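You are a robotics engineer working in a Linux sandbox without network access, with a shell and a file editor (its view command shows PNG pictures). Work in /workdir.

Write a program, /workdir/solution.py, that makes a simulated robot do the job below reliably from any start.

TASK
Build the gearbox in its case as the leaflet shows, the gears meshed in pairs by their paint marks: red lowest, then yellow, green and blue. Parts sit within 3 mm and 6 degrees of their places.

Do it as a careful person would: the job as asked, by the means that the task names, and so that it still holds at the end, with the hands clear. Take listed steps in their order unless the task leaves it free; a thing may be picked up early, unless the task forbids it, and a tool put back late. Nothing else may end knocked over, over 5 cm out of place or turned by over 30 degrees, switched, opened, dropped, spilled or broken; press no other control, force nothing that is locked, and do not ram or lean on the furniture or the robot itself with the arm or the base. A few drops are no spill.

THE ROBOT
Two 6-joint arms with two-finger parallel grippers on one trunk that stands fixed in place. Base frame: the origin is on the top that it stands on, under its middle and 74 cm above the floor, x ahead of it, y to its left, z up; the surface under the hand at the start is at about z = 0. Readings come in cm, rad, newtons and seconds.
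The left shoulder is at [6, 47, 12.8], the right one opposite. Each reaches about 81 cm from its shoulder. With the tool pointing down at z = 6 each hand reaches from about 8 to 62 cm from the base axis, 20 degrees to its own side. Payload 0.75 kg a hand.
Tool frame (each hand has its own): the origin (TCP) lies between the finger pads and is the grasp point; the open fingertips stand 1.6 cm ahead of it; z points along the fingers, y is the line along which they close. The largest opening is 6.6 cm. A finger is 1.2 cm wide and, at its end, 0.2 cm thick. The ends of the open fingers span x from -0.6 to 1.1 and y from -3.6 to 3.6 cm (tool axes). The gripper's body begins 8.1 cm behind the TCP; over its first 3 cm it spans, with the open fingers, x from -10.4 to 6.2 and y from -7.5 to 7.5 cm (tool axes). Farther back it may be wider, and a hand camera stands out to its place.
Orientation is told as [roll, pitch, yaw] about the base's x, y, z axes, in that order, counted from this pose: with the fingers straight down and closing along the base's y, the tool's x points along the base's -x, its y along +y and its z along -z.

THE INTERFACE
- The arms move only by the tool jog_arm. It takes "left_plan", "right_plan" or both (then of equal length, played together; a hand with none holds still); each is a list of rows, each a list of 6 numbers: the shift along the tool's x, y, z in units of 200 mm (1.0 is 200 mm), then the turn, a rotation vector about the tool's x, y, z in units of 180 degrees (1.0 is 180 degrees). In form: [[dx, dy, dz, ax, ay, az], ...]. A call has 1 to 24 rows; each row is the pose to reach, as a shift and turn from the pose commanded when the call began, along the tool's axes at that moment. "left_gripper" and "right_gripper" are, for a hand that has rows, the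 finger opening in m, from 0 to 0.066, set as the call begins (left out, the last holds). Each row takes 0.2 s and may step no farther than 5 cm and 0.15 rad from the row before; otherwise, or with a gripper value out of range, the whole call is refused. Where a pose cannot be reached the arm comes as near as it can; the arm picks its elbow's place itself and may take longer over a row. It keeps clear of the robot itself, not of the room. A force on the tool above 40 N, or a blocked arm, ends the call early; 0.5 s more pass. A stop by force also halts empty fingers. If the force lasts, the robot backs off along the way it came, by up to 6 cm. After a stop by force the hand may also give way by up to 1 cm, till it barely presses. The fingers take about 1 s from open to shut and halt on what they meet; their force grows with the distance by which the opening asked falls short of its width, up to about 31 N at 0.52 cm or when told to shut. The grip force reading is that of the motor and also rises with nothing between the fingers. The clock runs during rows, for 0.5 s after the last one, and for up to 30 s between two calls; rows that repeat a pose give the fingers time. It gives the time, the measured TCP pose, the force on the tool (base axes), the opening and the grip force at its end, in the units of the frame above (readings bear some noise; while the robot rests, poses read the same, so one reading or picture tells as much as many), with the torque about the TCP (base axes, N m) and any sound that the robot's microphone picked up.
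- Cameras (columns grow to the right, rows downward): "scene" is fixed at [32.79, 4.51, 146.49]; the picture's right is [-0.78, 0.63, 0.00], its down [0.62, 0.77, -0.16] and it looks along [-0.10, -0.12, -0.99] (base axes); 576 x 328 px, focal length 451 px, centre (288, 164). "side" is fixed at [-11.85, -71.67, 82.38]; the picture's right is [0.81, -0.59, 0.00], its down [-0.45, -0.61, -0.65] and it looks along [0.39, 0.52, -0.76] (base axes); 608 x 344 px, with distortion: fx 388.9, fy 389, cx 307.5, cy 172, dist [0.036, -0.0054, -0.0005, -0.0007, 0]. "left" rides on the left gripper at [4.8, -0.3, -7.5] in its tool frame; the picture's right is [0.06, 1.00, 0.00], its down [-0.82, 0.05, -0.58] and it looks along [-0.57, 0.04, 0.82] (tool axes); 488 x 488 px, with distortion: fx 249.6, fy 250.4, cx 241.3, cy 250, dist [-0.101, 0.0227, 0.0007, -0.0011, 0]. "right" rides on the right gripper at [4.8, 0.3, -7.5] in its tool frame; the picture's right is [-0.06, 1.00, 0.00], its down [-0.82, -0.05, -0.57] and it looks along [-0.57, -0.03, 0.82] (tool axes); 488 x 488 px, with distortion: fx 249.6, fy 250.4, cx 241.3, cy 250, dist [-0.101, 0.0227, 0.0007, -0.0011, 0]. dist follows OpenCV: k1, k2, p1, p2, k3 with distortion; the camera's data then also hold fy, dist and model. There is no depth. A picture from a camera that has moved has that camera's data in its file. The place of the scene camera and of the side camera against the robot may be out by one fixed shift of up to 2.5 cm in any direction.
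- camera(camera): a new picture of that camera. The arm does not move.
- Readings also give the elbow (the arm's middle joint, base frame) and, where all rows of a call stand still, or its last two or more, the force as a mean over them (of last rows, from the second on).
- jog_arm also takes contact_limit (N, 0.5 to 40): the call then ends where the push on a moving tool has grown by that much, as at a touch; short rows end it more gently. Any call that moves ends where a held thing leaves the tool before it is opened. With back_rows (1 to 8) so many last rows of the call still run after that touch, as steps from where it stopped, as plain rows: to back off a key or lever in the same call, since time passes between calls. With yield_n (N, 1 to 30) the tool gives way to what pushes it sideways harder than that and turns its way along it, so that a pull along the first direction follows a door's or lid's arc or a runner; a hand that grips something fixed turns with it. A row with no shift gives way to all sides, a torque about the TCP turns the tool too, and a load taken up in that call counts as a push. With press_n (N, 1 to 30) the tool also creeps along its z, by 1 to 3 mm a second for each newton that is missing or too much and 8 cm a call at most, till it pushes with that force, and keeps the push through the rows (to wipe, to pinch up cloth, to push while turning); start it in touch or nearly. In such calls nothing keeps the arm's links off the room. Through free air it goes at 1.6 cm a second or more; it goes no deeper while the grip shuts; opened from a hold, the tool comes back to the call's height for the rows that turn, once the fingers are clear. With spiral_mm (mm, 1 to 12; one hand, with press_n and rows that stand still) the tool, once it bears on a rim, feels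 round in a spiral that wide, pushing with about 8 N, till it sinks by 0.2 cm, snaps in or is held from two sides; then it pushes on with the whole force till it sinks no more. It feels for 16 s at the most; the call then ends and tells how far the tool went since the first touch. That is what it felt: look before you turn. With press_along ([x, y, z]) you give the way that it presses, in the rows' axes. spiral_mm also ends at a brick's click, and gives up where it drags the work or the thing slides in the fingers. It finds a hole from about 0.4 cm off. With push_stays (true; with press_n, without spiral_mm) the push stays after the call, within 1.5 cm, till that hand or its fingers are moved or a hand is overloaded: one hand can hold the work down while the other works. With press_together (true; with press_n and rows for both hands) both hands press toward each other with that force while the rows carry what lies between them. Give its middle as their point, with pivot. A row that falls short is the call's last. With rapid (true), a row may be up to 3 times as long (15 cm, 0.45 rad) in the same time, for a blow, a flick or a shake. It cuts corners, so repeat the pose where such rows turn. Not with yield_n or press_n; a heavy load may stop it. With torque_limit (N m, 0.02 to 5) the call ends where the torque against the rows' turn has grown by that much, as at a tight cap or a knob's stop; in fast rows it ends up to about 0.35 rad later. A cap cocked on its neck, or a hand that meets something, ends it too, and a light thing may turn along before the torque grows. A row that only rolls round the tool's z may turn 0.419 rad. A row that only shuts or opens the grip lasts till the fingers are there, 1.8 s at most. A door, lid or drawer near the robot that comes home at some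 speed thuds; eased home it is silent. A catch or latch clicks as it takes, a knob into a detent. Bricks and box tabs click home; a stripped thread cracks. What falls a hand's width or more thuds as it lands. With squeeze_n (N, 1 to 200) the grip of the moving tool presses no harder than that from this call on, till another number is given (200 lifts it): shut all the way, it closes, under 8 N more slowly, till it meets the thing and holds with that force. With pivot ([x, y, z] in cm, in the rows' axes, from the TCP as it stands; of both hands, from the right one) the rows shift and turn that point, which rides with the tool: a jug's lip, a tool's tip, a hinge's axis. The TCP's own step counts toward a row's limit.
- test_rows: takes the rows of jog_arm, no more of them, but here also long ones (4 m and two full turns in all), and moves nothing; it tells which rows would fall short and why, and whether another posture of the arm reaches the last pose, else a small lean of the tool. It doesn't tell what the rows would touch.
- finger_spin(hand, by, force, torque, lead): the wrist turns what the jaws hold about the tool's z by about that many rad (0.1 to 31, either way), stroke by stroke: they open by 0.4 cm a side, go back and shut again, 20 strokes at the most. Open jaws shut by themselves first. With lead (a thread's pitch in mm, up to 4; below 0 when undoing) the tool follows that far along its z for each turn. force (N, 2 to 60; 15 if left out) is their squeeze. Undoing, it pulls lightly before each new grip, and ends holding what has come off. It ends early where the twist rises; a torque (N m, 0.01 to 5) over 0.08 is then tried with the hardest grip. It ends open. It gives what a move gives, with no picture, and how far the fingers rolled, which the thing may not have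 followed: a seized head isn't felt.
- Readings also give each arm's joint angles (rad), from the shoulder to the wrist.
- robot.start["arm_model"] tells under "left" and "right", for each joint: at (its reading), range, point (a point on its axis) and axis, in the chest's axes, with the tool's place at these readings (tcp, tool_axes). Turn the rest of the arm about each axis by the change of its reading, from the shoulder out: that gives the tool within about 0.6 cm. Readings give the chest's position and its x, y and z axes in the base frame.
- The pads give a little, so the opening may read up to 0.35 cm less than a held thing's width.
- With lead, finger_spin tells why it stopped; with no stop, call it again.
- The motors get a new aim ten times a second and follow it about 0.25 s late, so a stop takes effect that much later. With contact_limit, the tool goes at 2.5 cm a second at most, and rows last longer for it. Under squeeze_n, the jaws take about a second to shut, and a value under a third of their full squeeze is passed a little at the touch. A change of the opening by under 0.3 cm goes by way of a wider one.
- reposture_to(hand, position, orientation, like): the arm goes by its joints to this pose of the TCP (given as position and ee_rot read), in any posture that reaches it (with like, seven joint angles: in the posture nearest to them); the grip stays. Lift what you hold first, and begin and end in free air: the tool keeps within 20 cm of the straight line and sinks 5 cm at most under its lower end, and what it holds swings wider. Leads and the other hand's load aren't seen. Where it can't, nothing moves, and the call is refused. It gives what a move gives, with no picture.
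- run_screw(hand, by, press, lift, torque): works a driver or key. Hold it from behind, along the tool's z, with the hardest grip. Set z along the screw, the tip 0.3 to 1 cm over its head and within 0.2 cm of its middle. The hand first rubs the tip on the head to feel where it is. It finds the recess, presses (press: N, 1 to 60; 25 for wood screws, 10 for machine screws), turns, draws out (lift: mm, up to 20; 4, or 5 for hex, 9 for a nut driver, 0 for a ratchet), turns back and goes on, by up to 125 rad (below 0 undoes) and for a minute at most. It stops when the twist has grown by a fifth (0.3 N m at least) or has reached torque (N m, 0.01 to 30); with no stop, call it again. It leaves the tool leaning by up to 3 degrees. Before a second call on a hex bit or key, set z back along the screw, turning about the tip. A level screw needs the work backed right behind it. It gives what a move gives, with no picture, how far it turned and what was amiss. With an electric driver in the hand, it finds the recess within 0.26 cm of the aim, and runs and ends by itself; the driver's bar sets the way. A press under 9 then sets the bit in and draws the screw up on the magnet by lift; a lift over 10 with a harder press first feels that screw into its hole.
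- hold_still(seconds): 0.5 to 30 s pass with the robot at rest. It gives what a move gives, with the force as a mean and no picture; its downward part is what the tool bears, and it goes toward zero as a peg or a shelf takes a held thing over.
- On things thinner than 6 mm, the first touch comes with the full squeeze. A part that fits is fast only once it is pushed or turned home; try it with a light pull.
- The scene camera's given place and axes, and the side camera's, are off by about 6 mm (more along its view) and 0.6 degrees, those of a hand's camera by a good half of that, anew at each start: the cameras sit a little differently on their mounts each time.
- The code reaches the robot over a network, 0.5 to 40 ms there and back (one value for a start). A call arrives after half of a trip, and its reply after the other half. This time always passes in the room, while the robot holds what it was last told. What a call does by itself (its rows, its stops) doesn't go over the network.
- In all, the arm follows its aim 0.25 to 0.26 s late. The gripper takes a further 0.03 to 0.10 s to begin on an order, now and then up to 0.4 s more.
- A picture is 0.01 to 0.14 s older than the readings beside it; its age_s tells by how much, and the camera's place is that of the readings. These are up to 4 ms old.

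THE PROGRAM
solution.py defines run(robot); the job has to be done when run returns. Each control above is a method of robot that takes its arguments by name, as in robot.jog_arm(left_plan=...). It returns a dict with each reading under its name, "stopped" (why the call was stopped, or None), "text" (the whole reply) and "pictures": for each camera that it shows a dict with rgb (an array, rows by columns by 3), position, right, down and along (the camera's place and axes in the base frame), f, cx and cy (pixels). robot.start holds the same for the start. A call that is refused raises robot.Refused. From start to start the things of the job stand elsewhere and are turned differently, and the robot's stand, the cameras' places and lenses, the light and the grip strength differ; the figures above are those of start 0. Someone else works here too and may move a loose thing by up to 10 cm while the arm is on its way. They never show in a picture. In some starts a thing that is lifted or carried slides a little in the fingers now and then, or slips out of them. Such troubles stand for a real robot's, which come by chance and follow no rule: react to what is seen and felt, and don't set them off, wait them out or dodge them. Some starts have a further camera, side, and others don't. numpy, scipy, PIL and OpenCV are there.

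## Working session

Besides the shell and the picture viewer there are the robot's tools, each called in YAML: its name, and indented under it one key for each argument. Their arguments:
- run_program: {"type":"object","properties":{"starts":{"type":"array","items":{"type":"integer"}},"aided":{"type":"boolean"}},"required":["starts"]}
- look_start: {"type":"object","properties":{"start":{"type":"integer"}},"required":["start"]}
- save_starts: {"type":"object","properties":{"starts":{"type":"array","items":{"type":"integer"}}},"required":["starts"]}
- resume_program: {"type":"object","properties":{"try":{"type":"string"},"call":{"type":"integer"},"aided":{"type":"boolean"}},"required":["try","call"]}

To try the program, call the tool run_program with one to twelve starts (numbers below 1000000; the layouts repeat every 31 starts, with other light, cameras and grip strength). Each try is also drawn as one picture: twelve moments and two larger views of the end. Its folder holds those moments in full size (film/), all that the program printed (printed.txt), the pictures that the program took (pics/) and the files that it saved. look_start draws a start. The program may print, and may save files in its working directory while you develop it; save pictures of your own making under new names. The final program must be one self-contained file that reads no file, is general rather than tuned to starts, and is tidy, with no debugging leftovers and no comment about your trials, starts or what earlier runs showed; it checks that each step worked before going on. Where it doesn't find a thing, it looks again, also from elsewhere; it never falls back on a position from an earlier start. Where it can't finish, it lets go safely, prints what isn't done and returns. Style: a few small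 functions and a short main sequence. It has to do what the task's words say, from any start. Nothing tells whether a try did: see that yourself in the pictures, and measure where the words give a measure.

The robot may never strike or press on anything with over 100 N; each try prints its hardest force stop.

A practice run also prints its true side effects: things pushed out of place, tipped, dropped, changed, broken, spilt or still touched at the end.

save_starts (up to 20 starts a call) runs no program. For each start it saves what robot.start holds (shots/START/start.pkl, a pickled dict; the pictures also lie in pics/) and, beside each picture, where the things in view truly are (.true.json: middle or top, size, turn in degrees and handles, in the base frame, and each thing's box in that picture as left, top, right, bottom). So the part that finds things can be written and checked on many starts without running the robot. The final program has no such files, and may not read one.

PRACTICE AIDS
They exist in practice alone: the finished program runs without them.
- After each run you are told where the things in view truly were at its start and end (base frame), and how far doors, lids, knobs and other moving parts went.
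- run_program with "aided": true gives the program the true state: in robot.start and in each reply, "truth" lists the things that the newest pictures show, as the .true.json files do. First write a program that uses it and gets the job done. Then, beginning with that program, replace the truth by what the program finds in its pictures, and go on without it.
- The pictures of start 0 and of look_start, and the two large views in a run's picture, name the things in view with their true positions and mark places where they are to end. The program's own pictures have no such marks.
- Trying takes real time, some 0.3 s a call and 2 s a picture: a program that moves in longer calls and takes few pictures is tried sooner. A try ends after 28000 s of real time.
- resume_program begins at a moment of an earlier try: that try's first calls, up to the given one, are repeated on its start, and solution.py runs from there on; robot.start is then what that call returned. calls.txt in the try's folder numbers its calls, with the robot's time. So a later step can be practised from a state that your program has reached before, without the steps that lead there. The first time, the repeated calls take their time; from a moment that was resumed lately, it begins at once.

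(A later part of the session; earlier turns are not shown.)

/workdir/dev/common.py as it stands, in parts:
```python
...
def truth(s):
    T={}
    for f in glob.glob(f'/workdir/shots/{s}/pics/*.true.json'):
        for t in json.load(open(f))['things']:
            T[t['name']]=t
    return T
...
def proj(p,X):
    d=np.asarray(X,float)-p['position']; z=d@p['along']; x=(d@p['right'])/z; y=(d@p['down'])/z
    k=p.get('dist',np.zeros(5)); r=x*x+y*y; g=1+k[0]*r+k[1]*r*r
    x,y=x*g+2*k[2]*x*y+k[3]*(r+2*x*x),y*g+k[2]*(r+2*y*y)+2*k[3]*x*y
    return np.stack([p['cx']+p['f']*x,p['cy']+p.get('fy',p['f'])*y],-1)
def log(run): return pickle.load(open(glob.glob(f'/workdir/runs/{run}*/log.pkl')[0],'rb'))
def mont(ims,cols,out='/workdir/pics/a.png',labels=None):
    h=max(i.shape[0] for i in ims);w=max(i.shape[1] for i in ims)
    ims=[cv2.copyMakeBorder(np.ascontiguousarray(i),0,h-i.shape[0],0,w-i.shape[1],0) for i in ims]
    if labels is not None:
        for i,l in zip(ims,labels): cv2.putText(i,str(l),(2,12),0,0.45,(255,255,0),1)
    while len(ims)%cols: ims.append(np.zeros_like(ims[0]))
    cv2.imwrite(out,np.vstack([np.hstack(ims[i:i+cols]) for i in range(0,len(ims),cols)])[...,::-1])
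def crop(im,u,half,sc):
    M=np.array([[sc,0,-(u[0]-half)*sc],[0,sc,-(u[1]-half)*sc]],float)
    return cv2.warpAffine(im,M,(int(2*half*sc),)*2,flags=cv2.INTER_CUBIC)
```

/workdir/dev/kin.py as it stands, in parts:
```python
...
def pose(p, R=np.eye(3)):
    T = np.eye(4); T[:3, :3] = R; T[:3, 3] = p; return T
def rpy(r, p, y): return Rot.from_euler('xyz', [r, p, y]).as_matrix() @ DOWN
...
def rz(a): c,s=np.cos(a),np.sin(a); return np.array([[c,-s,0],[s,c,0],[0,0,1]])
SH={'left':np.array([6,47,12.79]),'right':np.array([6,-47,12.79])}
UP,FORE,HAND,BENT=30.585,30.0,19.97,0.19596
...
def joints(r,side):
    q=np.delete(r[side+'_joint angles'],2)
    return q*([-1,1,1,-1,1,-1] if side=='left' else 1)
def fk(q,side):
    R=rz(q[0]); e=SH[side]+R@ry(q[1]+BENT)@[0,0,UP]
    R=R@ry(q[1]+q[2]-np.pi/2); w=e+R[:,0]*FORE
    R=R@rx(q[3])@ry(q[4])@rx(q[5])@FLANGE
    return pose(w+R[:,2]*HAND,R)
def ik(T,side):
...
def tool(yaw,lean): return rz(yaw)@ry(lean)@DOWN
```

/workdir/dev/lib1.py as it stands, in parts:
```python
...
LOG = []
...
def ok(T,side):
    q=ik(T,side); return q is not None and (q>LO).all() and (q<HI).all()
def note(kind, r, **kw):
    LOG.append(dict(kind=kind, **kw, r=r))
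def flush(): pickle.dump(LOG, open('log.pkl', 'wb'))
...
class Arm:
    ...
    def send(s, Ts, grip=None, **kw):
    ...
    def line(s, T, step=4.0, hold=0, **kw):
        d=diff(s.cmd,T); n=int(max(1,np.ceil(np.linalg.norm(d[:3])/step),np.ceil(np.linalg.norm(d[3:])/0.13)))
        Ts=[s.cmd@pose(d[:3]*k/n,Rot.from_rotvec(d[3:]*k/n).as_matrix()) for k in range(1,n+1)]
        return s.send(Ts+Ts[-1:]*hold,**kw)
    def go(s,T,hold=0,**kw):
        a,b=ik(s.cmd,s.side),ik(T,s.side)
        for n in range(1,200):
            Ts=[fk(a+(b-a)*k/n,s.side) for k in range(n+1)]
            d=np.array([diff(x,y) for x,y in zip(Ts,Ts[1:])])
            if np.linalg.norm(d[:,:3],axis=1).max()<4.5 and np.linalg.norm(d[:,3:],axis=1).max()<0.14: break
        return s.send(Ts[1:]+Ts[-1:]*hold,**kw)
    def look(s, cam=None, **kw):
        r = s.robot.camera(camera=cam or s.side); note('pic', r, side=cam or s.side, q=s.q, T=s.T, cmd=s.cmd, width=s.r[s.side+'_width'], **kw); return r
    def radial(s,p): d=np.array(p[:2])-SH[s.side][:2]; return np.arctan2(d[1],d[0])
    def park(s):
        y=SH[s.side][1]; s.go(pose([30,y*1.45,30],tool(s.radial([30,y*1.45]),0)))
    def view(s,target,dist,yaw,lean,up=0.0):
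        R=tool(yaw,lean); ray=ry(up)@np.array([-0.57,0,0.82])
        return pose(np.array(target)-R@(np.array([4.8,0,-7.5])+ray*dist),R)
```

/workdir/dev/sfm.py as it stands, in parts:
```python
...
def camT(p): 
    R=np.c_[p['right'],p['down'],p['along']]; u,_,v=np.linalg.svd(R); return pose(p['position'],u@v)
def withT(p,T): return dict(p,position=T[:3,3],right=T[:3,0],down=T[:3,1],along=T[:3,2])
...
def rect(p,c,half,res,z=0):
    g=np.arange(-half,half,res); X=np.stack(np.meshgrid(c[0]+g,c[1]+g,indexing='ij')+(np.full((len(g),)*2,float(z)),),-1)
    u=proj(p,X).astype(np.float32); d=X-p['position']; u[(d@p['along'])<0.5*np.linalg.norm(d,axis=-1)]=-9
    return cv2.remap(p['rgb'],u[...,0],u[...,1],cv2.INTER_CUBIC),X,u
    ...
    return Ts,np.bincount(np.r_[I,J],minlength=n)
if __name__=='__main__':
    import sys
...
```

```bash
cd /workdir/dev; cat > errfit.py <<'E'
from sfm import *
import sys
L=log('005'); S=pickle.load(open('sfm_005.pkl','rb'))
def tw(x): return pose(x[:3],Rot.from_rotvec(x[3:6]).as_matrix())
def diff(A,B):
    D=np.linalg.inv(A)@B; return np.r_[D[:3,3],Rot.from_matrix(D[:3,:3]).as_rotvec()]
D=[];prev={}
for i,l in enumerate(L):
    if l['kind']=='go':
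        q=joints(l['r'],l['side']); sg=np.tanh((q-prev.get(l['side'],q))/0.02); prev[l['side']]=q
    elif i in S and S[i][1]>560:
        U=camT(l['r']['pictures'][l['side']]); D.append((l['side'],l['q'],sg,l['T'],U,S[i][0],i))
print(len(D))
for s in SH: 
    Ms=np.array([diff(d[3],d[4]) for d in D if d[0]==s]); print(s,Ms.mean(0),Ms.std(0))
def res(x,mode):
    out=[]
    for s,q,sg,H,U,T,i in D:
        y=x[3+24*(s=='right'):][:24]
        d=y[:6].copy()
        if mode>0:
            w=H[:3,3]-H[:3,2]*12-SH[s]; r=np.hypot(*w[:2]); d[1]+=y[12]*r/50; d[2]+=y[13]*(r-UP*np.sin(q[1]+BENT))/30
        if mode>1: d+=y[14:20]*sg
        P=pose([x[0],x[1],0],rz(x[2]))@fk(q+d,s)@np.linalg.inv(fk(q,s))@H@tw(y[6:12])@np.linalg.inv(H)@U
        e=diff(T@np.linalg.inv(U)@H,P@np.linalg.inv(U)@H)
        out.append(e*[1,1,1,15,15,15])
    pr=np.r_[[0.01]*2,0.5,np.tile([0.5]*6+[0.15]*3+[8]*3+[1]*12,2)]
    return np.r_[np.ravel(out),pr*x]
for mode in (0,1,2):
    o=least_squares(res,np.zeros(51),args=(mode,),loss='soft_l1',f_scale=0.1)
    r=o.fun[:-51].reshape(-1,6); print(mode,'mad',np.median(np.abs(r),0)*1.48,'rms',r.std(0),o.x[:3])
    for k in (0,1):
        y=o.x[3+24*k:][:24]; print('  off',np.degrees(y[:6]).round(2),'cam',y[6:9].round(2),np.degrees(y[9:12]).round(2),'g',np.degrees(y[12:14]).round(2),'bl',np.degrees(y[14:20]).round(2))
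E
python3 errfit.py
```

```text
75
left [ 4.78  -0.287 -7.454 -0.49  -0.462  1.459] [0.023 0.028 0.019 0.001 0.001 0.001]
right [ 4.78   0.285 -7.403 -0.469 -0.498  1.575] [0.025 0.021 0.015 0.001 0.001 0.001]
0 mad [0.038 0.067 0.035 0.018 0.016 0.02 ] rms [0.051 0.072 0.049 0.045 0.03  0.028] [-0.121  0.211 -0.001]
  off [-1.32  0.44 -0.35  3.82  0.14  0.26] cam [-0.24  0.22 -0.1 ] [-0.32 -0.44 -0.01] g [0. 0.] bl [-0. -0. -0.  0. -0. -0.]
  off [-0.71 -0.21  0.12  2.81 -0.96 -5.51] cam [ 0.25 -0.12  0.07] [ 0.13  0.37 -0.03] g [0. 0.] bl [0. 0. 0. 0. 0. 0.]
1 mad [0.034 0.066 0.032 0.018 0.019 0.019] rms [0.051 0.072 0.045 0.045 0.031 0.028] [-0.131  0.205 -0.001]
  off [-1.3   0.41 -0.72  3.82  0.13  0.27] cam [-0.23  0.22 -0.09] [-0.32 -0.4  -0.  ] g [-0.01  0.41] bl [ 0.  0. -0. -0. -0.  0.]
  off [-0.71 -0.1   0.08  2.81 -0.95 -5.52] cam [ 0.25 -0.12  0.07] [ 0.13  0.35 -0.03] g [-0.08 -0.  ] bl [0. 0. 0. 0. 0. 0.]
2 mad [0.032 0.062 0.031 0.02  0.017 0.02 ] rms [0.05  0.072 0.044 0.045 0.03  0.027] [-0.131  0.202 -0.001]
  off [-1.3   0.42 -0.73  3.83  0.11  0.27] cam [-0.23  0.22 -0.1 ] [-0.32 -0.4  -0.  ] g [-0.03  0.44] bl [-0.02  0.01 -0.01 -0.   -0.    0.02]
  off [-0.71 -0.08 -0.03  2.81 -0.92 -5.52] cam [ 0.25 -0.12  0.08] [ 0.13  0.35 -0.03] g [-0.11  0.09] bl [-0.02  0.04  0.03  0.    0.01 -0.02]
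```

```bash
cd /workdir/dev; cat >> errfit.py <<'E'
x=least_squares(res,np.zeros(51),args=(0,),loss='soft_l1',f_scale=0.1).x
out={}
for i in S:
    l=L[i]; s=l['side']; y=x[3+24*(s=='right'):][:24]; H=l['T']; q=l['q']; p=l['r']['pictures'][s]
    out[i]=dict(withT(p,fk(q+y[:6],s)@np.linalg.inv(fk(q,s))@H@tw(y[6:12])@np.linalg.inv(H)@camT(p)),tag=l.get('tag'),centre=l.get('centre'),side=s,nominal=camT(p),q=q,H=H)
pickle.dump(out,open('cal_005.pkl','wb'))
E
python3 errfit.py >/dev/null; python3 - <<'E'
from sfm import *
C=pickle.load(open('cal_005.pkl','rb'))
P=[p for p in C.values() if p['tag']=='case']
def med(z,c=(29.5,3),half=13,res=0.04):
    A=np.array([rect(p,c,half,res,z)[0].mean(2) for p in P[::2]],np.float32); A[A<42]=np.nan
    return np.nan_to_num(np.nanmean(A,0))
for z in np.arange(1.0,7,0.25):
    m=med(z,res=0.08); g=np.hypot(*np.gradient(m))**2; n=len(m); r=np.hypot(*(np.indices(m.shape)-n/2))*0.08
    print(z,g[r<5].mean().round(2),g[r>9].mean().round(2))
E
```

```text
1.0 10.48 11.7
1.25 11.13 12.9
1.5 12.4 13.58
1.75 13.12 12.92
2.0 14.31 12.58
2.25 15.41 13.11
2.5 17.01 13.39
2.75 19.14 13.16
3.0 24.24 14.24
3.25 30.87 15.54
3.5 30.47 14.28
3.75 32.75 13.08
4.0 41.67 12.72
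4.25 48.54 13.0
4.5 57.58 13.78
4.75 61.22 15.23
5.0 40.11 17.94
5.25 26.72 23.55
5.5 19.63 33.79
5.75 15.91 48.28
6.0 14.01 42.9
6.25 13.26 28.67
6.5 12.86 20.72
6.75 12.46 16.89<stdin>:6: RuntimeWarning: Mean of empty slice
```

```bash
cd /workdir/dev; python3 - <<'E' 2>/dev/null
from sfm import *
C=pickle.load(open('cal_005.pkl','rb'))
P=[p for p in C.values() if p['tag']=='case']
def med(z,c=(29.5,3),half=13,res=0.04):
    A=np.array([rect(p,c,half,res,z)[0].mean(2) for p in P[::1]],np.float32); A[A<42]=np.nan
    m=np.nan_to_num(np.nanmean(A,0)); m=np.clip((m-50)*1.8,0,255).astype(np.uint8); m=np.dstack([m]*3)
    for k in range(0,int(2*half),2):
        cv2.putText(m,f'{c[0]-half+k:.0f}',(0,int(k/res)),0,0.4,(255,255,0)); cv2.putText(m,f'{c[1]-half+k:.0f}',(int(k/res),10),0,0.4,(255,255,0))
    return m
mont([med(5.85,(29,3),13,0.03),med(4.7,(30,3),6,0.02)],2)
E
```

```text
(no output)
```

View /workdir/pics/a.png

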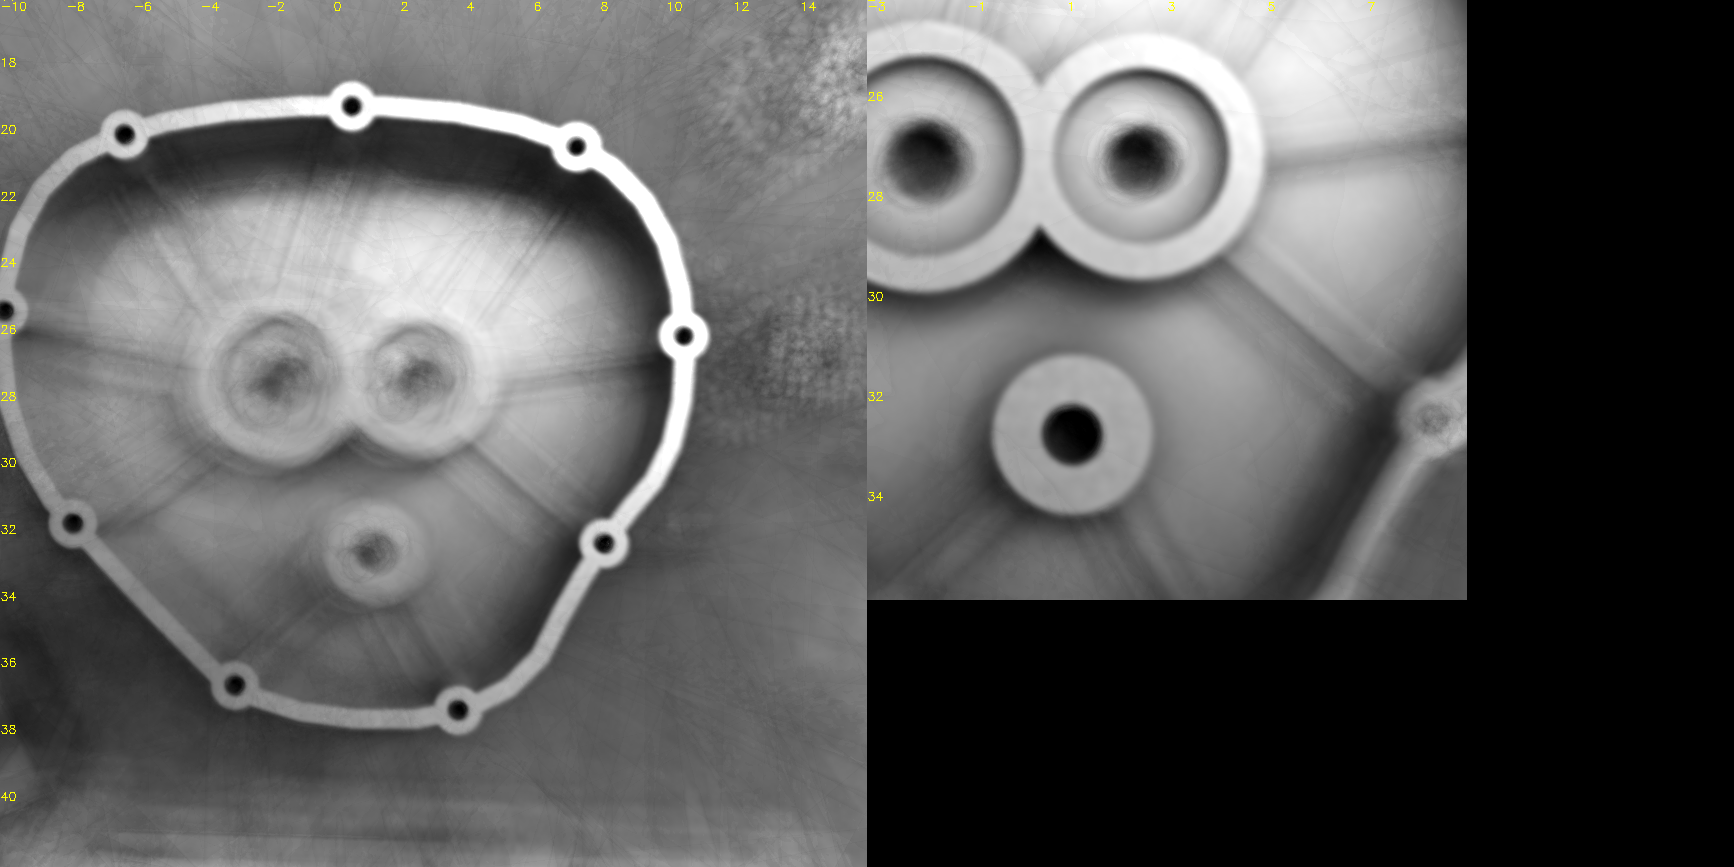

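```bash
cd /workdir/dev; cat > meas.py <<'E'
from sfm import *
def tw(x): return pose(x[:3],Rot.from_rotvec(x[3:6]).as_matrix())
def circ(c,n=24):
    a=np.arange(n)*2*np.pi/n; d=np.c_[np.cos(a),np.sin(a),0*a]; return np.array(c[:3])+c[3]*d,d
def edges(p,im,X,N,reach,sign):
    u=proj(p,X); t=proj(p,X+0.01*np.cross([0,0,1],N))-u; o=proj(p,X+0.01*N)-u
    n=t[:,::-1]*[1,-1]; n/=np.linalg.norm(n,axis=1)[:,None]; n*=np.sign((n*o).sum(1))[:,None]
    s=np.arange(-reach-1,reach+1.01,0.25); U=(u[:,None]+s[None,:,None]*n[:,None]).astype(np.float32)
    v=cv2.remap(im,U[...,0],U[...,1],cv2.INTER_CUBIC,borderValue=np.nan)
    g=(v[:,6:]-v[:,:-6]); g=g*sign if sign else np.abs(g); bad=np.isnan(g).any(1); g=np.nan_to_num(g)
    k=g[:,1:-1].argmax(1)+1; a=np.arange(len(k)); l,m,r=g[a,k-1],g[a,k],g[a,k+1]
    off=s[3:-3][k]+0.25*np.clip(0.5*(l-r)/np.minimum(l-2*m+r,-1e-6),-1,1)
    return u+off[:,None]*n,n,np.where(bad|(m<l)|(m<r),0,m)
if __name__=='__main__':
    C=pickle.load(open('cal_005.pkl','rb')); P=[p for p in C.values() if p['tag']=='case']
    px=[(124,134),(352,106),(576,147),(683,336),(604,543),(458,710),(235,685),(73,523),(5,310)]
    cs=[[16+y*.03,-10+x*.03,5.85,0.28,1] for x,y in px]+[[16+y*.03,-10+x*.03,5.85,0.7,-1] for x,y in px]
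    cs+=[[27.2,-1.9,4.7,2.02,1],[27.2,2.5,4.7,1.77,1],[32.7,1.1,4.7,0.6,1],[27.2,-1.9,4.7,2.7,-1],[27.2,2.5,4.7,2.45,-1],[32.7,1.1,4.7,1.6,-1],[27.2,-1.9,3.4,0.85,1],[27.2,2.5,3.4,0.75,1]]
    cs=np.array(cs); G=[]
    for p in P:
        g=p['rgb'].mean(2).astype(np.float32); m=cv2.dilate(cv2.morphologyEx((g<48).astype(np.uint8),cv2.MORPH_OPEN,np.ones((25,25))),np.ones((15,15))); g[m>0]=np.nan; G.append(g)
    T0=[camT(p) for p in P]; xs=np.zeros((len(P),6))
    for it in range(10):
        Q=[withT(p,T@tw(x)) for p,T,x in zip(P,T0,xs)]
        E=[[edges(q,g,*circ(c),3 if it<3 else 1.5,c[4]) for c in cs] for q,g in zip(Q,G)]
        rs=lambda q,c,e:((proj(q,circ(c)[0])-e[0])*e[1]).sum(1)[e[2]>8]
        for k in range(len(cs)):
            cs[k,:4]=least_squares(lambda c:np.concatenate([rs(q,c,e[k]) for q,e in zip(Q,E)]),cs[k,:4],loss='cauchy',f_scale=0.4).x
        rr=[]
        for i in range(len(P)):
            o=least_squares(lambda x:np.concatenate([rs(withT(P[i],T0[i]@tw(x)),c,e) for c,e in zip(cs,E[i])]+[x*[3,3,3,100,100,100]]),xs[i],loss='cauchy',f_scale=0.4); xs[i]=o.x; rr.append(np.median(np.abs(o.fun)))
        print(it,np.mean(rr),xs.mean(0),np.median(np.abs(xs),0))
    print(cs); o=(cs[18,:3]+cs[19,:3]+cs[21,:3]+cs[22,:3])/4; o[2]=0; d=cs[19]-cs[18]+cs[22]-cs[21]; yaw=np.arctan2(-d[0],d[1]); print(o,yaw)
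    print(np.c_[(cs[:,:3]-o)@rz(yaw),cs[:,3]])
E
time python3 meas.py | tail -42
```

```text
 [20.38   7.284  5.831  0.736 -1.   ]
 [26.058 10.507  5.826  0.733 -1.   ]
 [32.291  8.122  5.814  0.73  -1.   ]
 [37.3    3.736  5.822  0.723 -1.   ]
 [36.562 -2.974  5.823  0.719 -1.   ]
 [31.689 -7.838  5.823  0.721 -1.   ]
 [25.329 -9.901  5.828  0.722 -1.   ]
 [27.122 -1.899  4.689  2.012  1.   ]
 [27.115  2.476  4.69   1.766  1.   ]
 [32.688  1.091  4.72   0.599  1.   ]
 [27.129 -1.902  4.707  2.697 -1.   ]
 [27.121  2.471  4.702  2.45  -1.   ]
 [32.688  1.094  4.706  1.593 -1.   ]
 [27.125 -1.902  4.13   0.847  1.   ]
 [27.118  2.473  4.134  0.743  1.   ]]
[27.122  0.287  0.   ] 0.0016211944472718965
[[ -7.109  -6.555   5.827   0.294]
 [ -7.957   0.271   5.83    0.29 ]
 [ -6.734   7.013   5.83    0.286]
 [ -1.046  10.223   5.827   0.288]
 [  5.183   7.824   5.823   0.29 ]
 [ 10.187   3.432   5.819   0.296]
 [  9.435  -3.275   5.818   0.299]
 [  4.552  -8.133   5.819   0.3  ]
 [ -1.809 -10.189   5.823   0.297]
 [ -7.108  -6.555   5.822   0.727]
 [ -7.957   0.271   5.823   0.73 ]
 [ -6.73    7.008   5.831   0.736]
 [ -1.047  10.222   5.826   0.733]
 [  5.182   7.827   5.814   0.73 ]
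 [ 10.184   3.433   5.822   0.723]
 [  9.435  -3.276   5.823   0.719]
 [  4.554  -8.132   5.823   0.721]
 [ -1.809 -10.185   5.828   0.722]
 [ -0.003  -2.186   4.689   2.012]
 [ -0.003   2.19    4.69    1.766]
 [  5.567   0.796   4.72    0.599]
 [  0.003  -2.188   4.707   2.697]
 [  0.003   2.184   4.702   2.45 ]
 [  5.567   0.799   4.706   1.593]
 [ -0.     -2.189   4.13    0.847]
 [ -0.      2.187   4.134   0.743]]
real	1m12.089s
user	1m5.148s
sys	0m0.229s
```

```bash
cd /workdir/dev; python3 - <<'E' 2>/dev/null
from meas import *
C=pickle.load(open('cal_005.pkl','rb'))
names=[n for n in truth(21) if 'shaft' not in n or 'washer' in n]; names=[n for n in names if 'drum' not in n and 'plate' not in n]
ims=[];lab=[]
for n in names:
    P=[p for p in C.values() if p['tag']==n]; c=P[0]['centre']; z=c[2]
    im=rect(P[1],c,3.2,0.02,z)[0]
    for k in np.arange(-3,3.1,0.5): cv2.line(im,(int(160+k*50),316 if k%1 else 310),(int(160+k*50),320),(255,255,0))
    ims.append(im); lab.append(n)
mont(ims,6,labels=lab)
E
```

```text
(no output)
```

View /workdir/pics/a.png

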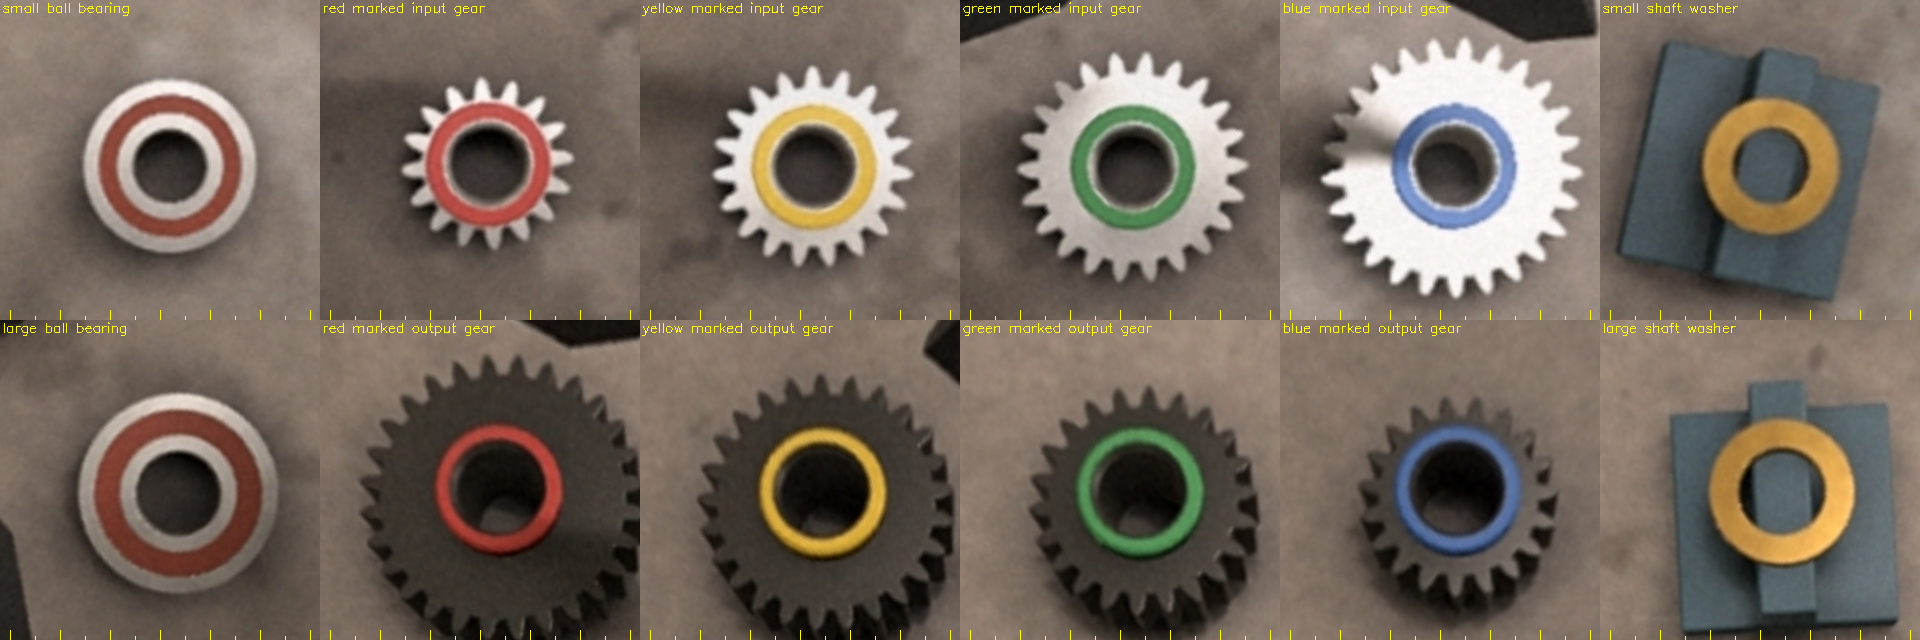

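```bash
cd /workdir; cat dev/kin.py dev/lib1.py > solution.py; cat >> solution.py <<'E'

def run(robot):
    L,R=arms=[Arm(robot, 'left'), Arm(robot, 'right')]
    R.go(pose([25,-25,25],tool(0.8,0)))
    c=np.array([49.4,46.8,1.9])
    L.go(pose([45,46,22],tool(0,0)))
    for yaw,lean,dist in ((0,0,22),(0,-0.5,24),(-0.8,0,17),(-1.57,0.3,17),(-1.57,0,17),(-2.6,0.4,17),(-2.9,0,17)):
        T=L.view(c,dist,yaw,lean,0.15)
        if ok(T,'left'): L.go(T,hold=2); L.look(tag='drum',centre=c)
    L.go(pose([45,46,25],tool(-2.8,0)))
    L.go(pose([30,30,25],tool(-0.6,0)))
    # the hands look at each other
    for yaw in (-1.57,-0.8,0,0.8,1.57):
        L.go(pose([25,16,22],tool(yaw,0)),grip=6.6 if yaw!=1.57 else 3.0,hold=3)
        R.go(R.view([25,16,30],24,1.57,-0.96,0.35),hold=2); R.look(tag='hand'); L.look(tag='self')
    R.park()
    for w in (5,4,3,2,1,0):
        L.send([L.cmd]*5,grip=w); L.look(tag='self')
    L.go(pose([25,16,22],tool(-1,0)),grip=6.6)
    for tgt in ([62,14,5],[62,22,5],[70,14,15]):
        T=L.view(tgt,17,L.radial(tgt),-0.55,0.25)
        if ok(T,'left'): L.go(T,hold=2); L.look(tag='leaf')
    L.go(pose([25,16,22],tool(-1,0)))
    a=R; yaw=0.0; P=np.array([57,-47,16.])
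    a.go(pose(P+[0,0,3],tool(yaw,-0.2)),hold=2)
    for ax in range(3):
        for k in list(range(1,9))+list(range(7,-9,-1))+list(range(-7,1)):
            p=P.copy(); p[ax]+=k*(0.1 if ax<2 else 0.2)
            a.line(pose(p,tool(yaw,-0.2))); LOG[-1]['tag']='step%d'%ax
        r=robot.hold_still(seconds=3); note('go',r,side='right',cmd=a.cmd,tag='still')
    for k in list(range(1,5))+list(range(3,-5,-1)):
        a.line(pose(P,tool(yaw+k*0.01,-0.2))); LOG[-1]['tag']='yaw'
    for k in range(3):
        r=robot.hold_still(seconds=1); note('go',r,side='right',cmd=a.cmd,tag='still')
    flush()
E
```

```text
(no output)
```

run_program:
  starts: [5]
  aided: true

```text
start 5: the program ran to its end; ended at 164 s after 172 calls; force stops 0; side effects: none; picture: runs/006_start5/film.png
truly, at the start (base frame, cm): small ball bearing middle [19.2, 36.9, 0.6], turned 98.0 degrees; input shaft middle [45.3, 26.4, 7.0], turned -72.0 degrees; red marked input gear middle [44.7, 16.3, 0.9], turned 37.0 degrees; yellow marked input gear middle [26.4, 13.4, 0.9], turned 137.0 degrees; green marked input gear middle [24.9, 24.9, 0.9], turned -117.0 degrees; blue marked input gear middle [9.6, 22.9, 0.9], turned -90.0 degrees; small shaft washer middle [38.0, 36.6, 1.5], turned -110.0 degrees; large ball bearing middle [19.7, -30.7, 0.6], turned 88.0 degrees; output shaft middle [48.8, -20.0, 6.4], turned -110.0 degrees; red marked output gear middle [18.2, -22.6, 0.9], turned -92.0 degrees; yellow marked output gear middle [30.5, -19.0, 0.9], turned -137.0 degrees; green marked output gear middle [21.9, 3.8, 0.9], turned -165.0 degrees; blue marked output gear middle [45.5, -3.1, 0.9], turned -89.0 degrees; large shaft washer middle [33.2, -33.8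, 1.5], turned -102.0 degrees; selector drum middle [49.4, 46.8, 1.9], turned -6.0 degrees; bearing plate middle [48.0, -32.9, 0.5], turned -153.0 degrees
truly, at the end (base frame, cm): small ball bearing middle [19.2, 36.9, 0.6], turned 98.0 degrees; input shaft middle [45.3, 26.4, 7.0], turned -72.0 degrees; red marked input gear middle [44.7, 16.3, 0.9], turned 37.0 degrees; yellow marked input gear middle [26.4, 13.4, 0.9], turned 137.0 degrees; green marked input gear middle [24.9, 24.9, 0.9], turned -117.0 degrees; blue marked input gear middle [9.6, 22.9, 0.9], turned -90.0 degrees; small shaft washer middle [38.0, 36.6, 1.5], turned -110.0 degrees; large ball bearing middle [19.7, -30.7, 0.6], turned 88.0 degrees; output shaft middle [48.8, -20.0, 6.4], turned -110.0 degrees; red marked output gear middle [18.2, -22.6, 0.9], turned -92.0 degrees; yellow marked output gear middle [30.5, -19.0, 0.9], turned -137.0 degrees; green marked output gear middle [21.9, 3.8, 0.9], turned -165.0 degrees; blue marked output gear middle [45.5, -3.1, 0.9], turned -89.0 degrees; large shaft washer middle [33.2, -33.8, 1.5], turned -102.0 degrees; selector drum middle [49.4, 46.8, 1.9], turned -6.0 degrees; bearing plate middle [48.0, -32.9, 0.5], turned -153.0 degrees
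```

```bash
cd /workdir/dev; python3 - <<'E' 2>/dev/null
from meas import *
L=log('006')
P=[l for l in L if l['kind']=='pic']
print([(i,l['tag']) for i,l in enumerate(P)])
im=lambda l:l['r']['pictures'][l['side']]['rgb']
D=[l for l in P if l['tag']=='drum']; H=[l for l in P if l['tag']=='hand']; F=[l for l in P if l['tag']=='leaf']
ims=[crop(im(l),proj(l['r']['pictures']['left'],l['centre']),100,2.44) for l in (D[0],D[3],D[-1])]+[im(F[0])[::-1,::-1]]+[(255*(im(l)[::-1,::-1]/255)**0.6).astype(np.uint8) for l in (H[0],H[2],H[3],H[4])]
mont(ims,4)
def plot(series,out,h=170,w=1300):
    I=np.full((h*len(series),w,3),255,np.uint8)
    for k,(name,ys) in enumerate(series):
        lo=min(np.min(y) for y in ys);hi=max(np.max(y) for y in ys)
        for y,c in zip(ys,[(0,0,255),(255,0,0),(0,160,0)]):
            pts=np.c_[np.linspace(10,w-10,len(y)),k*h+h-10-(y-lo)/(hi-lo+1e-9)*(h-20)].astype(np.int32); cv2.polylines(I,[pts],False,c,1,cv2.LINE_AA)
        cv2.putText(I,f'{name} {lo:.3f}..{hi:.3f}',(5,k*h+14),0,0.45,(0,0,0))
    cv2.imwrite(out,I)
S=[l for l in L if l['kind']=='go' and 'tag' in l]
M=[pose(l['r']['right_position'],rpy(*l['r']['right_ee_rot'])) for l in S]
qc=np.array([ik(l['cmd'],'right') for l in S]); q=np.array([ik(m,'right') for m in M]); qj=np.array([joints(l['r'],'right') for l in S])
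plot([('xyz'[k],[np.array([l['cmd'][k,3] for l in S]),np.array([m[k,3] for m in M])]) for k in range(3)]+[(f'q{k}',[qc[:,k],qj[:,k]]) for k in range(6)],'../pics/b.png',h=120)
E
```

```text
[(0, 'drum'), (1, 'drum'), (2, 'drum'), (3, 'drum'), (4, 'drum'), (5, 'drum'), (6, 'drum'), (7, 'hand'), (8, 'self'), (9, 'hand'), (10, 'self'), (11, 'hand'), (12, 'self'), (13, 'hand'), (14, 'self'), (15, 'hand'), (16, 'self'), (17, 'self'), (18, 'self'), (19, 'self'), (20, 'self'), (21, 'self'), (22, 'self'), (23, 'leaf'), (24, 'leaf')]
```

View /workdir/pics/a.png

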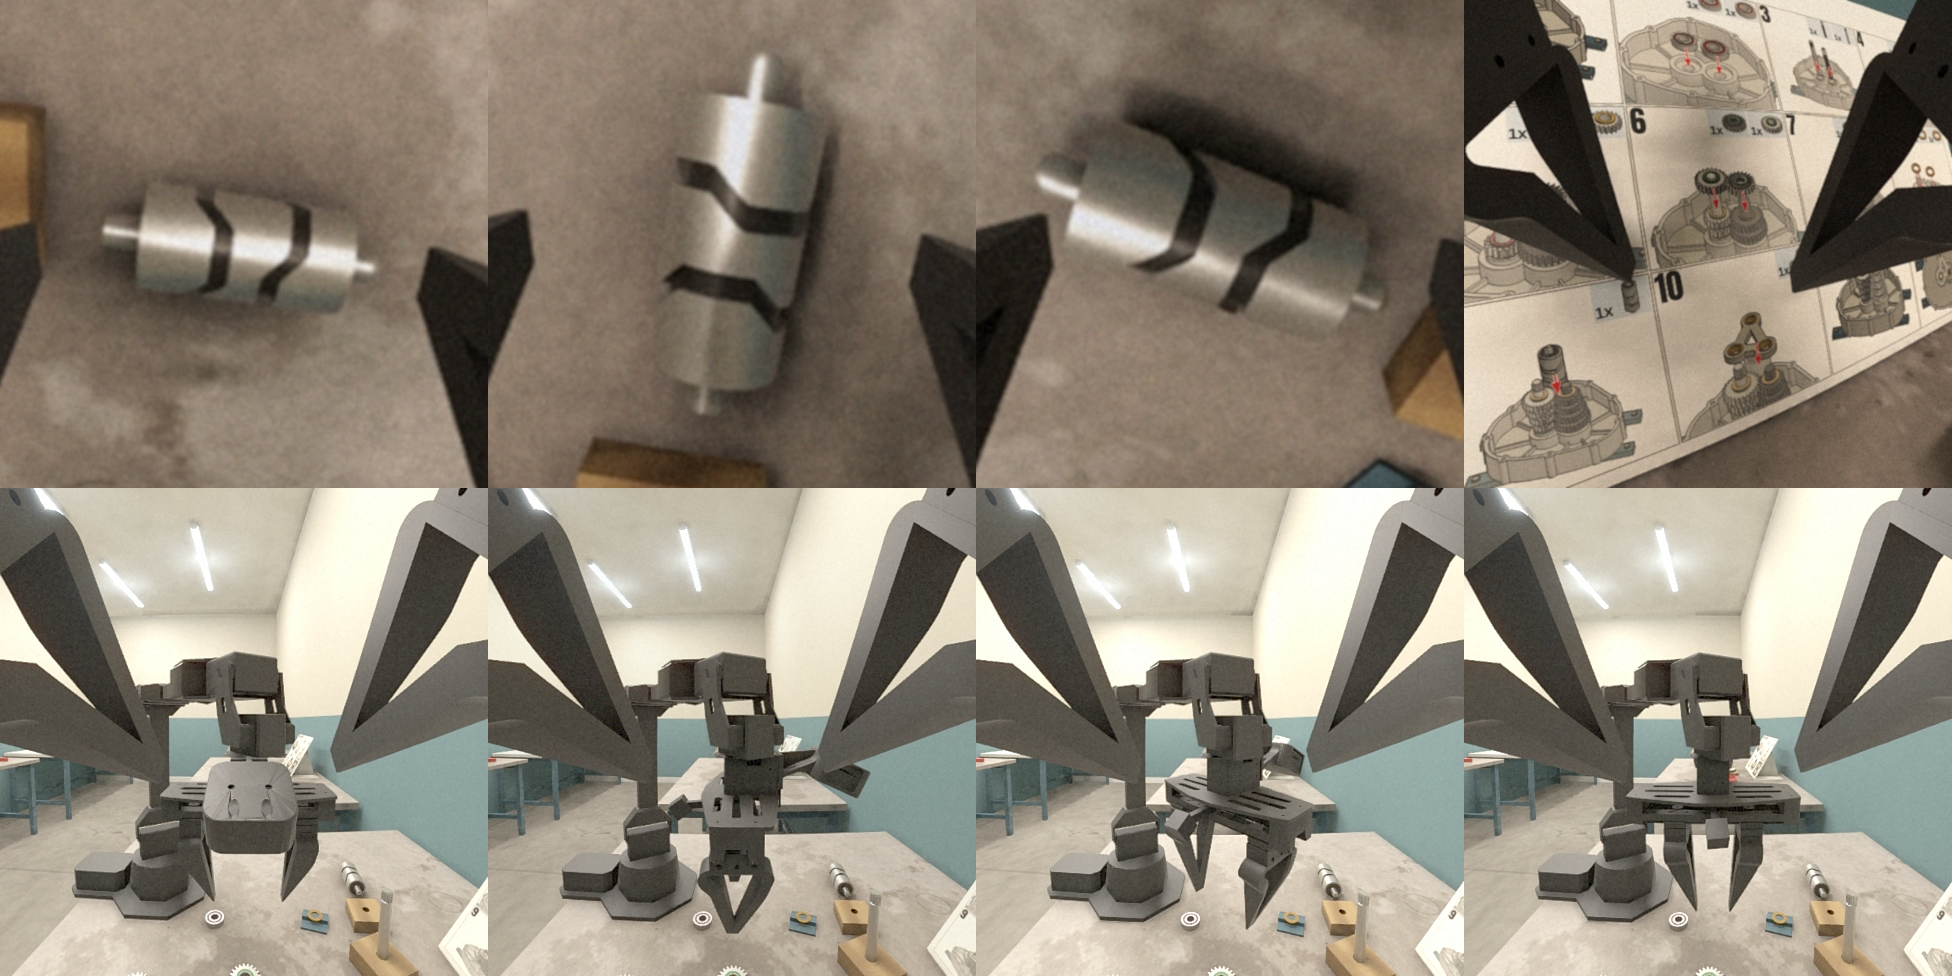

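View /workdir/pics/b.png

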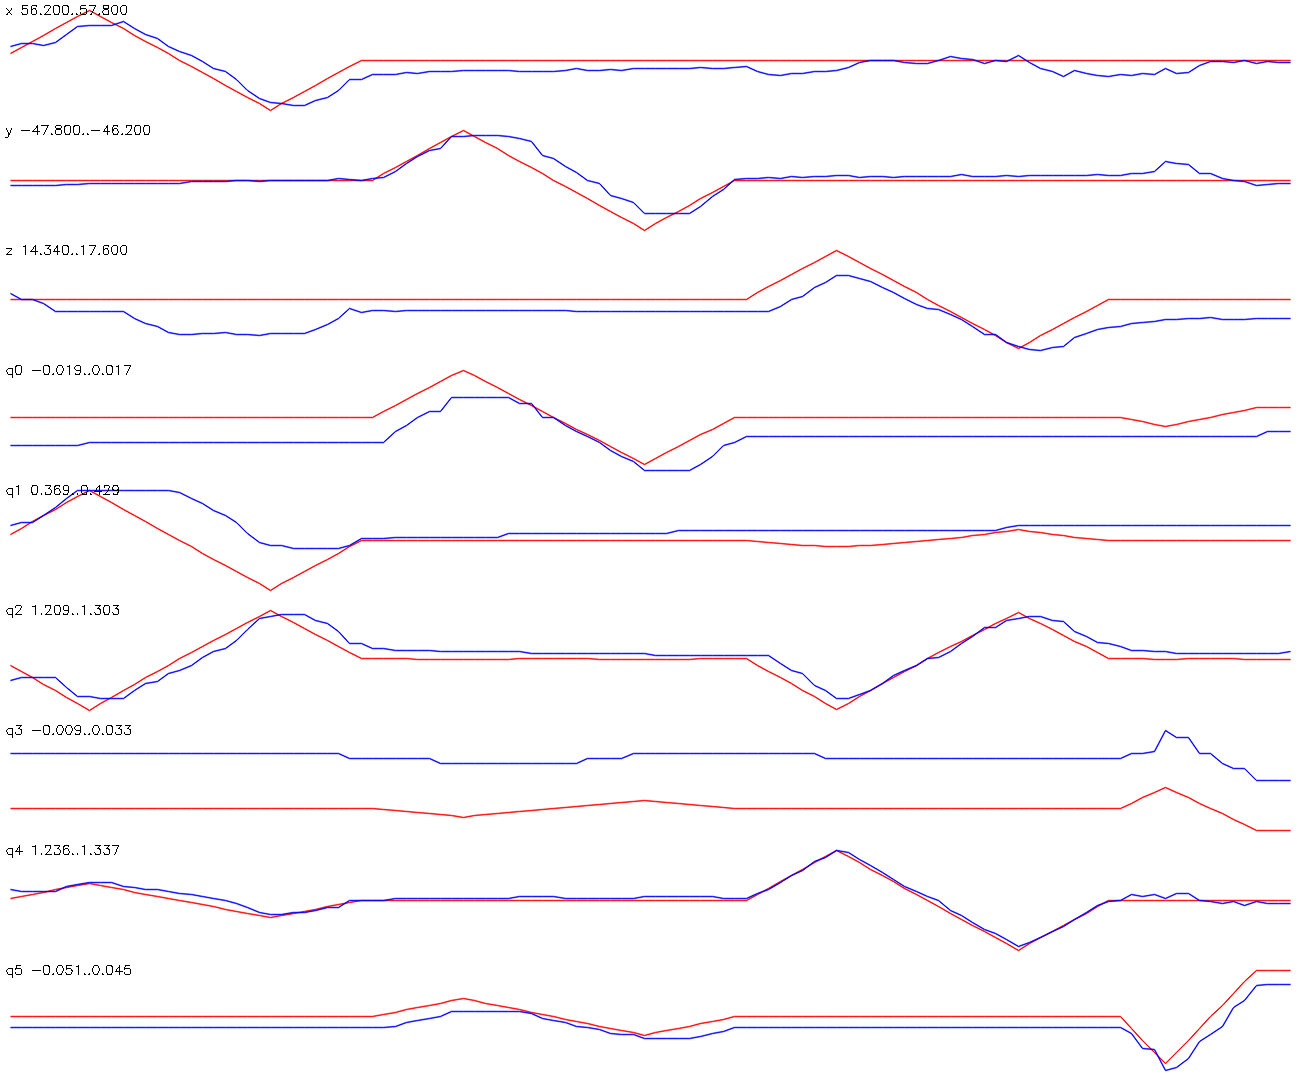

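```bash
cd /workdir/dev; python3 - <<'E' 2>/dev/null
from meas import *
L=log('006')
P=[l for l in L if l['kind']=='pic']
ims=[]
for k,ax,off in ((11,0,-3.8),(15,1,1.0)):
    p=P[k]['r']['pictures']['right']; H=P[k+1]['T']
    a=np.arange(-13,13,0.04); z=np.arange(-18,5,0.04); A,Z=np.meshgrid(a,z)
    X=np.zeros(A.shape+(3,)); X[...,ax]=A; X[...,2]=Z; X[...,1-ax]=off
    u=proj(p,X@H[:3,:3].T+H[:3,3]).astype(np.float32)
    im=(255*(cv2.remap(p['rgb'],u[...,0],u[...,1],cv2.INTER_CUBIC)/255)**0.55).astype(np.uint8)
    for i in range(0,26,2):
        for j in range(0,23,2): cv2.circle(im,(i*25+25,j*25),1,(255,0,0),-1)
        cv2.putText(im,str(i-12),(i*25+20,10),0,0.4,(255,0,0)); cv2.putText(im,str(i-18),(0,i*25+4),0,0.4,(255,0,0))
    ims.append(im)
ims.append((255*(P[19]['r']['pictures']['left']['rgb']/255)**0.6).astype(np.uint8))
print([l['width'] for l in P if l['tag']=='self'])
mont(ims,3)
C=pickle.load(open('cal_005.pkl','rb'))
R={'small ball':(1.07,1.42),'large ball':(1.17,1.67),'marked':(0.95,1.25),'small shaft':(0.77,1.36),'large shaft':(0.87,1.46)}
wb=np.median(np.concatenate([p['rgb'][:200].reshape(-1,3)[::50] for p in C.values()]),0); wb=wb.mean()/wb
for n in truth(21):
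    k=[k for k in R if k in n]
    if not k: continue
    Q=[p for p in C.values() if p['tag']==n]; c=Q[0]['centre']; r=np.array(R[k[0]])
    u=proj(Q[2],circ([*c,r.mean()])[0]).round().astype(int); col=np.median(Q[2]['rgb'][u[:,1],u[:,0]],0)*wb; d=col-col.mean(); d/=np.linalg.norm(d)
    out=[]
    for p in Q:
        g=((p['rgb']*wb)@d).astype(np.float32); x=np.r_[c[:2],r]
        for reach in (3,2,1.5,1):
            E=[edges(p,g,*circ([x[0],x[1],c[2],x[2+j]],48),reach,1-2*j) for j in (0,1)]
            x=least_squares(lambda x:np.concatenate([((proj(p,circ([x[0],x[1],c[2],x[2+j]],48)[0])-E[j][0])*E[j][1]).sum(1)[E[j][2]>3] for j in (0,1)]),x,loss='cauchy',f_scale=0.4).x
        out.append(x-[c[0],c[1],0,0])
    out=np.array(out); s=''
    if 'gear' in n:
        R0=truth(21)[n]['size'][0]/2; best=[]
        for z in (1.3,1.4,1.5,1.6,1.7):
            F=[]
            for p,o in zip(Q[:4],out):
                u=proj(p,circ([c[0]+o[0],c[1]+o[1],z,R0-0.2],256)[0]).astype(np.float32); F.append(np.fft.rfft(cv2.remap(p['rgb'].mean(2).astype(np.float32),u[None,:,0],u[None,:,1],1)[0])/128)
            F=np.abs(F).mean(0); k=10+F[10:].argmax(); best.append((int(k),round(float(F[k]),1)))
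        s=best
    print(n,col.round(),'xy',out[:,:2].mean(0),'rin',out[:,2],'rout',out[:,3],s)
E
```

```text
[6.59, 6.59, 6.59, 6.59, 3.0, 5.0, 4.0, 3.0, 2.0, 0.99, 0.0]
small ball bearing [93. 55. 49.] xy [0.051 0.204] rin [1.074 1.066 1.068 1.054 1.065] rout [1.415 1.415 1.405 1.404 1.418] 
red marked input gear [121.  54.  51.] xy [0.076 0.165] rin [0.923 0.914 0.9   0.886 0.896] rout [1.235 1.238 1.252 1.249 1.255] [(16, 51.3), (16, 52.5), (16, 46.6), (16, 44.9), (16, 39.6)]
yellow marked input gear [121. 120.  78.] xy [0.128 0.26 ] rin [0.925 0.92  0.896 0.873 0.887] rout [1.238 1.241 1.264 1.254 1.266] [(19, 54.1), (19, 56.2), (19, 49.9), (19, 47.1), (19, 41.3)]
green marked input gear [ 80. 114.  90.] xy [0.144 0.264] rin [0.876 0.879 0.889 0.87  0.855] rout [1.213 1.224 1.24  1.256 1.229] [(22, 51.3), (22, 53.1), (22, 48.7), (22, 40.6), (22, 38.2)]
blue marked input gear [ 72.  97. 145.] xy [0.105 0.277] rin [0.828 0.843 0.873 0.863 0.82 ] rout [1.205 1.182 1.238 1.25  1.258] [(25, 55.3), (25, 55.7), (25, 51.6), (25, 44.0), (25, 35.3)]
small shaft washer [133. 110.  61.] xy [0.138 0.209] rin [0.726 0.73  0.737 0.698 0.722] rout [1.368 1.364 1.366 1.374 1.35 ] 
large ball bearing [131. 100.  91.] xy [0.213 0.352] rin [1.178 1.172 1.177 1.179 1.177] rout [1.674 1.671 1.674 1.672 1.669] 
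red marked output gear [106.  84.  87.] xy [0.146 0.319] rin [0.951 0.968 1.    0.974 0.932] rout [1.284 1.26  1.255 1.294 1.301] [(27, 28.6), (27, 24.7), (29, 17.4), (29, 16.8), (30, 14.6)]
yellow marked output gear [117. 120.  81.] xy [0.182 0.386] rin [0.952 0.954 1.01  0.972 0.896] rout [1.262 1.266 1.26  1.287 1.299] [(24, 26.7), (24, 22.6), (26, 16.9), (26, 15.7), (27, 14.0)]
green marked output gear [ 94. 122. 111.] xy [0.206 0.37 ] rin [0.958 0.972 0.968 0.972 0.942] rout [1.265 1.257 1.23  1.257 1.248] [(21, 22.7), (21, 20.3), (21, 15.6), (23, 12.7), (24, 11.6)]
blue marked output gear [53. 70. 88.] xy [0.124 0.26 ] rin [0.961 0.973 0.945 0.962 0.94 ] rout [1.253 1.253 1.331 1.267 1.255] [(18, 22.6), (18, 19.4), (20, 15.1), (20, 13.7), (20, 11.5)]
large shaft washer [58. 63. 53.] xy [0.197 0.418] rin [0.83  0.842 0.851 0.838 0.791] rout [1.447 1.45  1.445 1.464 1.468] 
```

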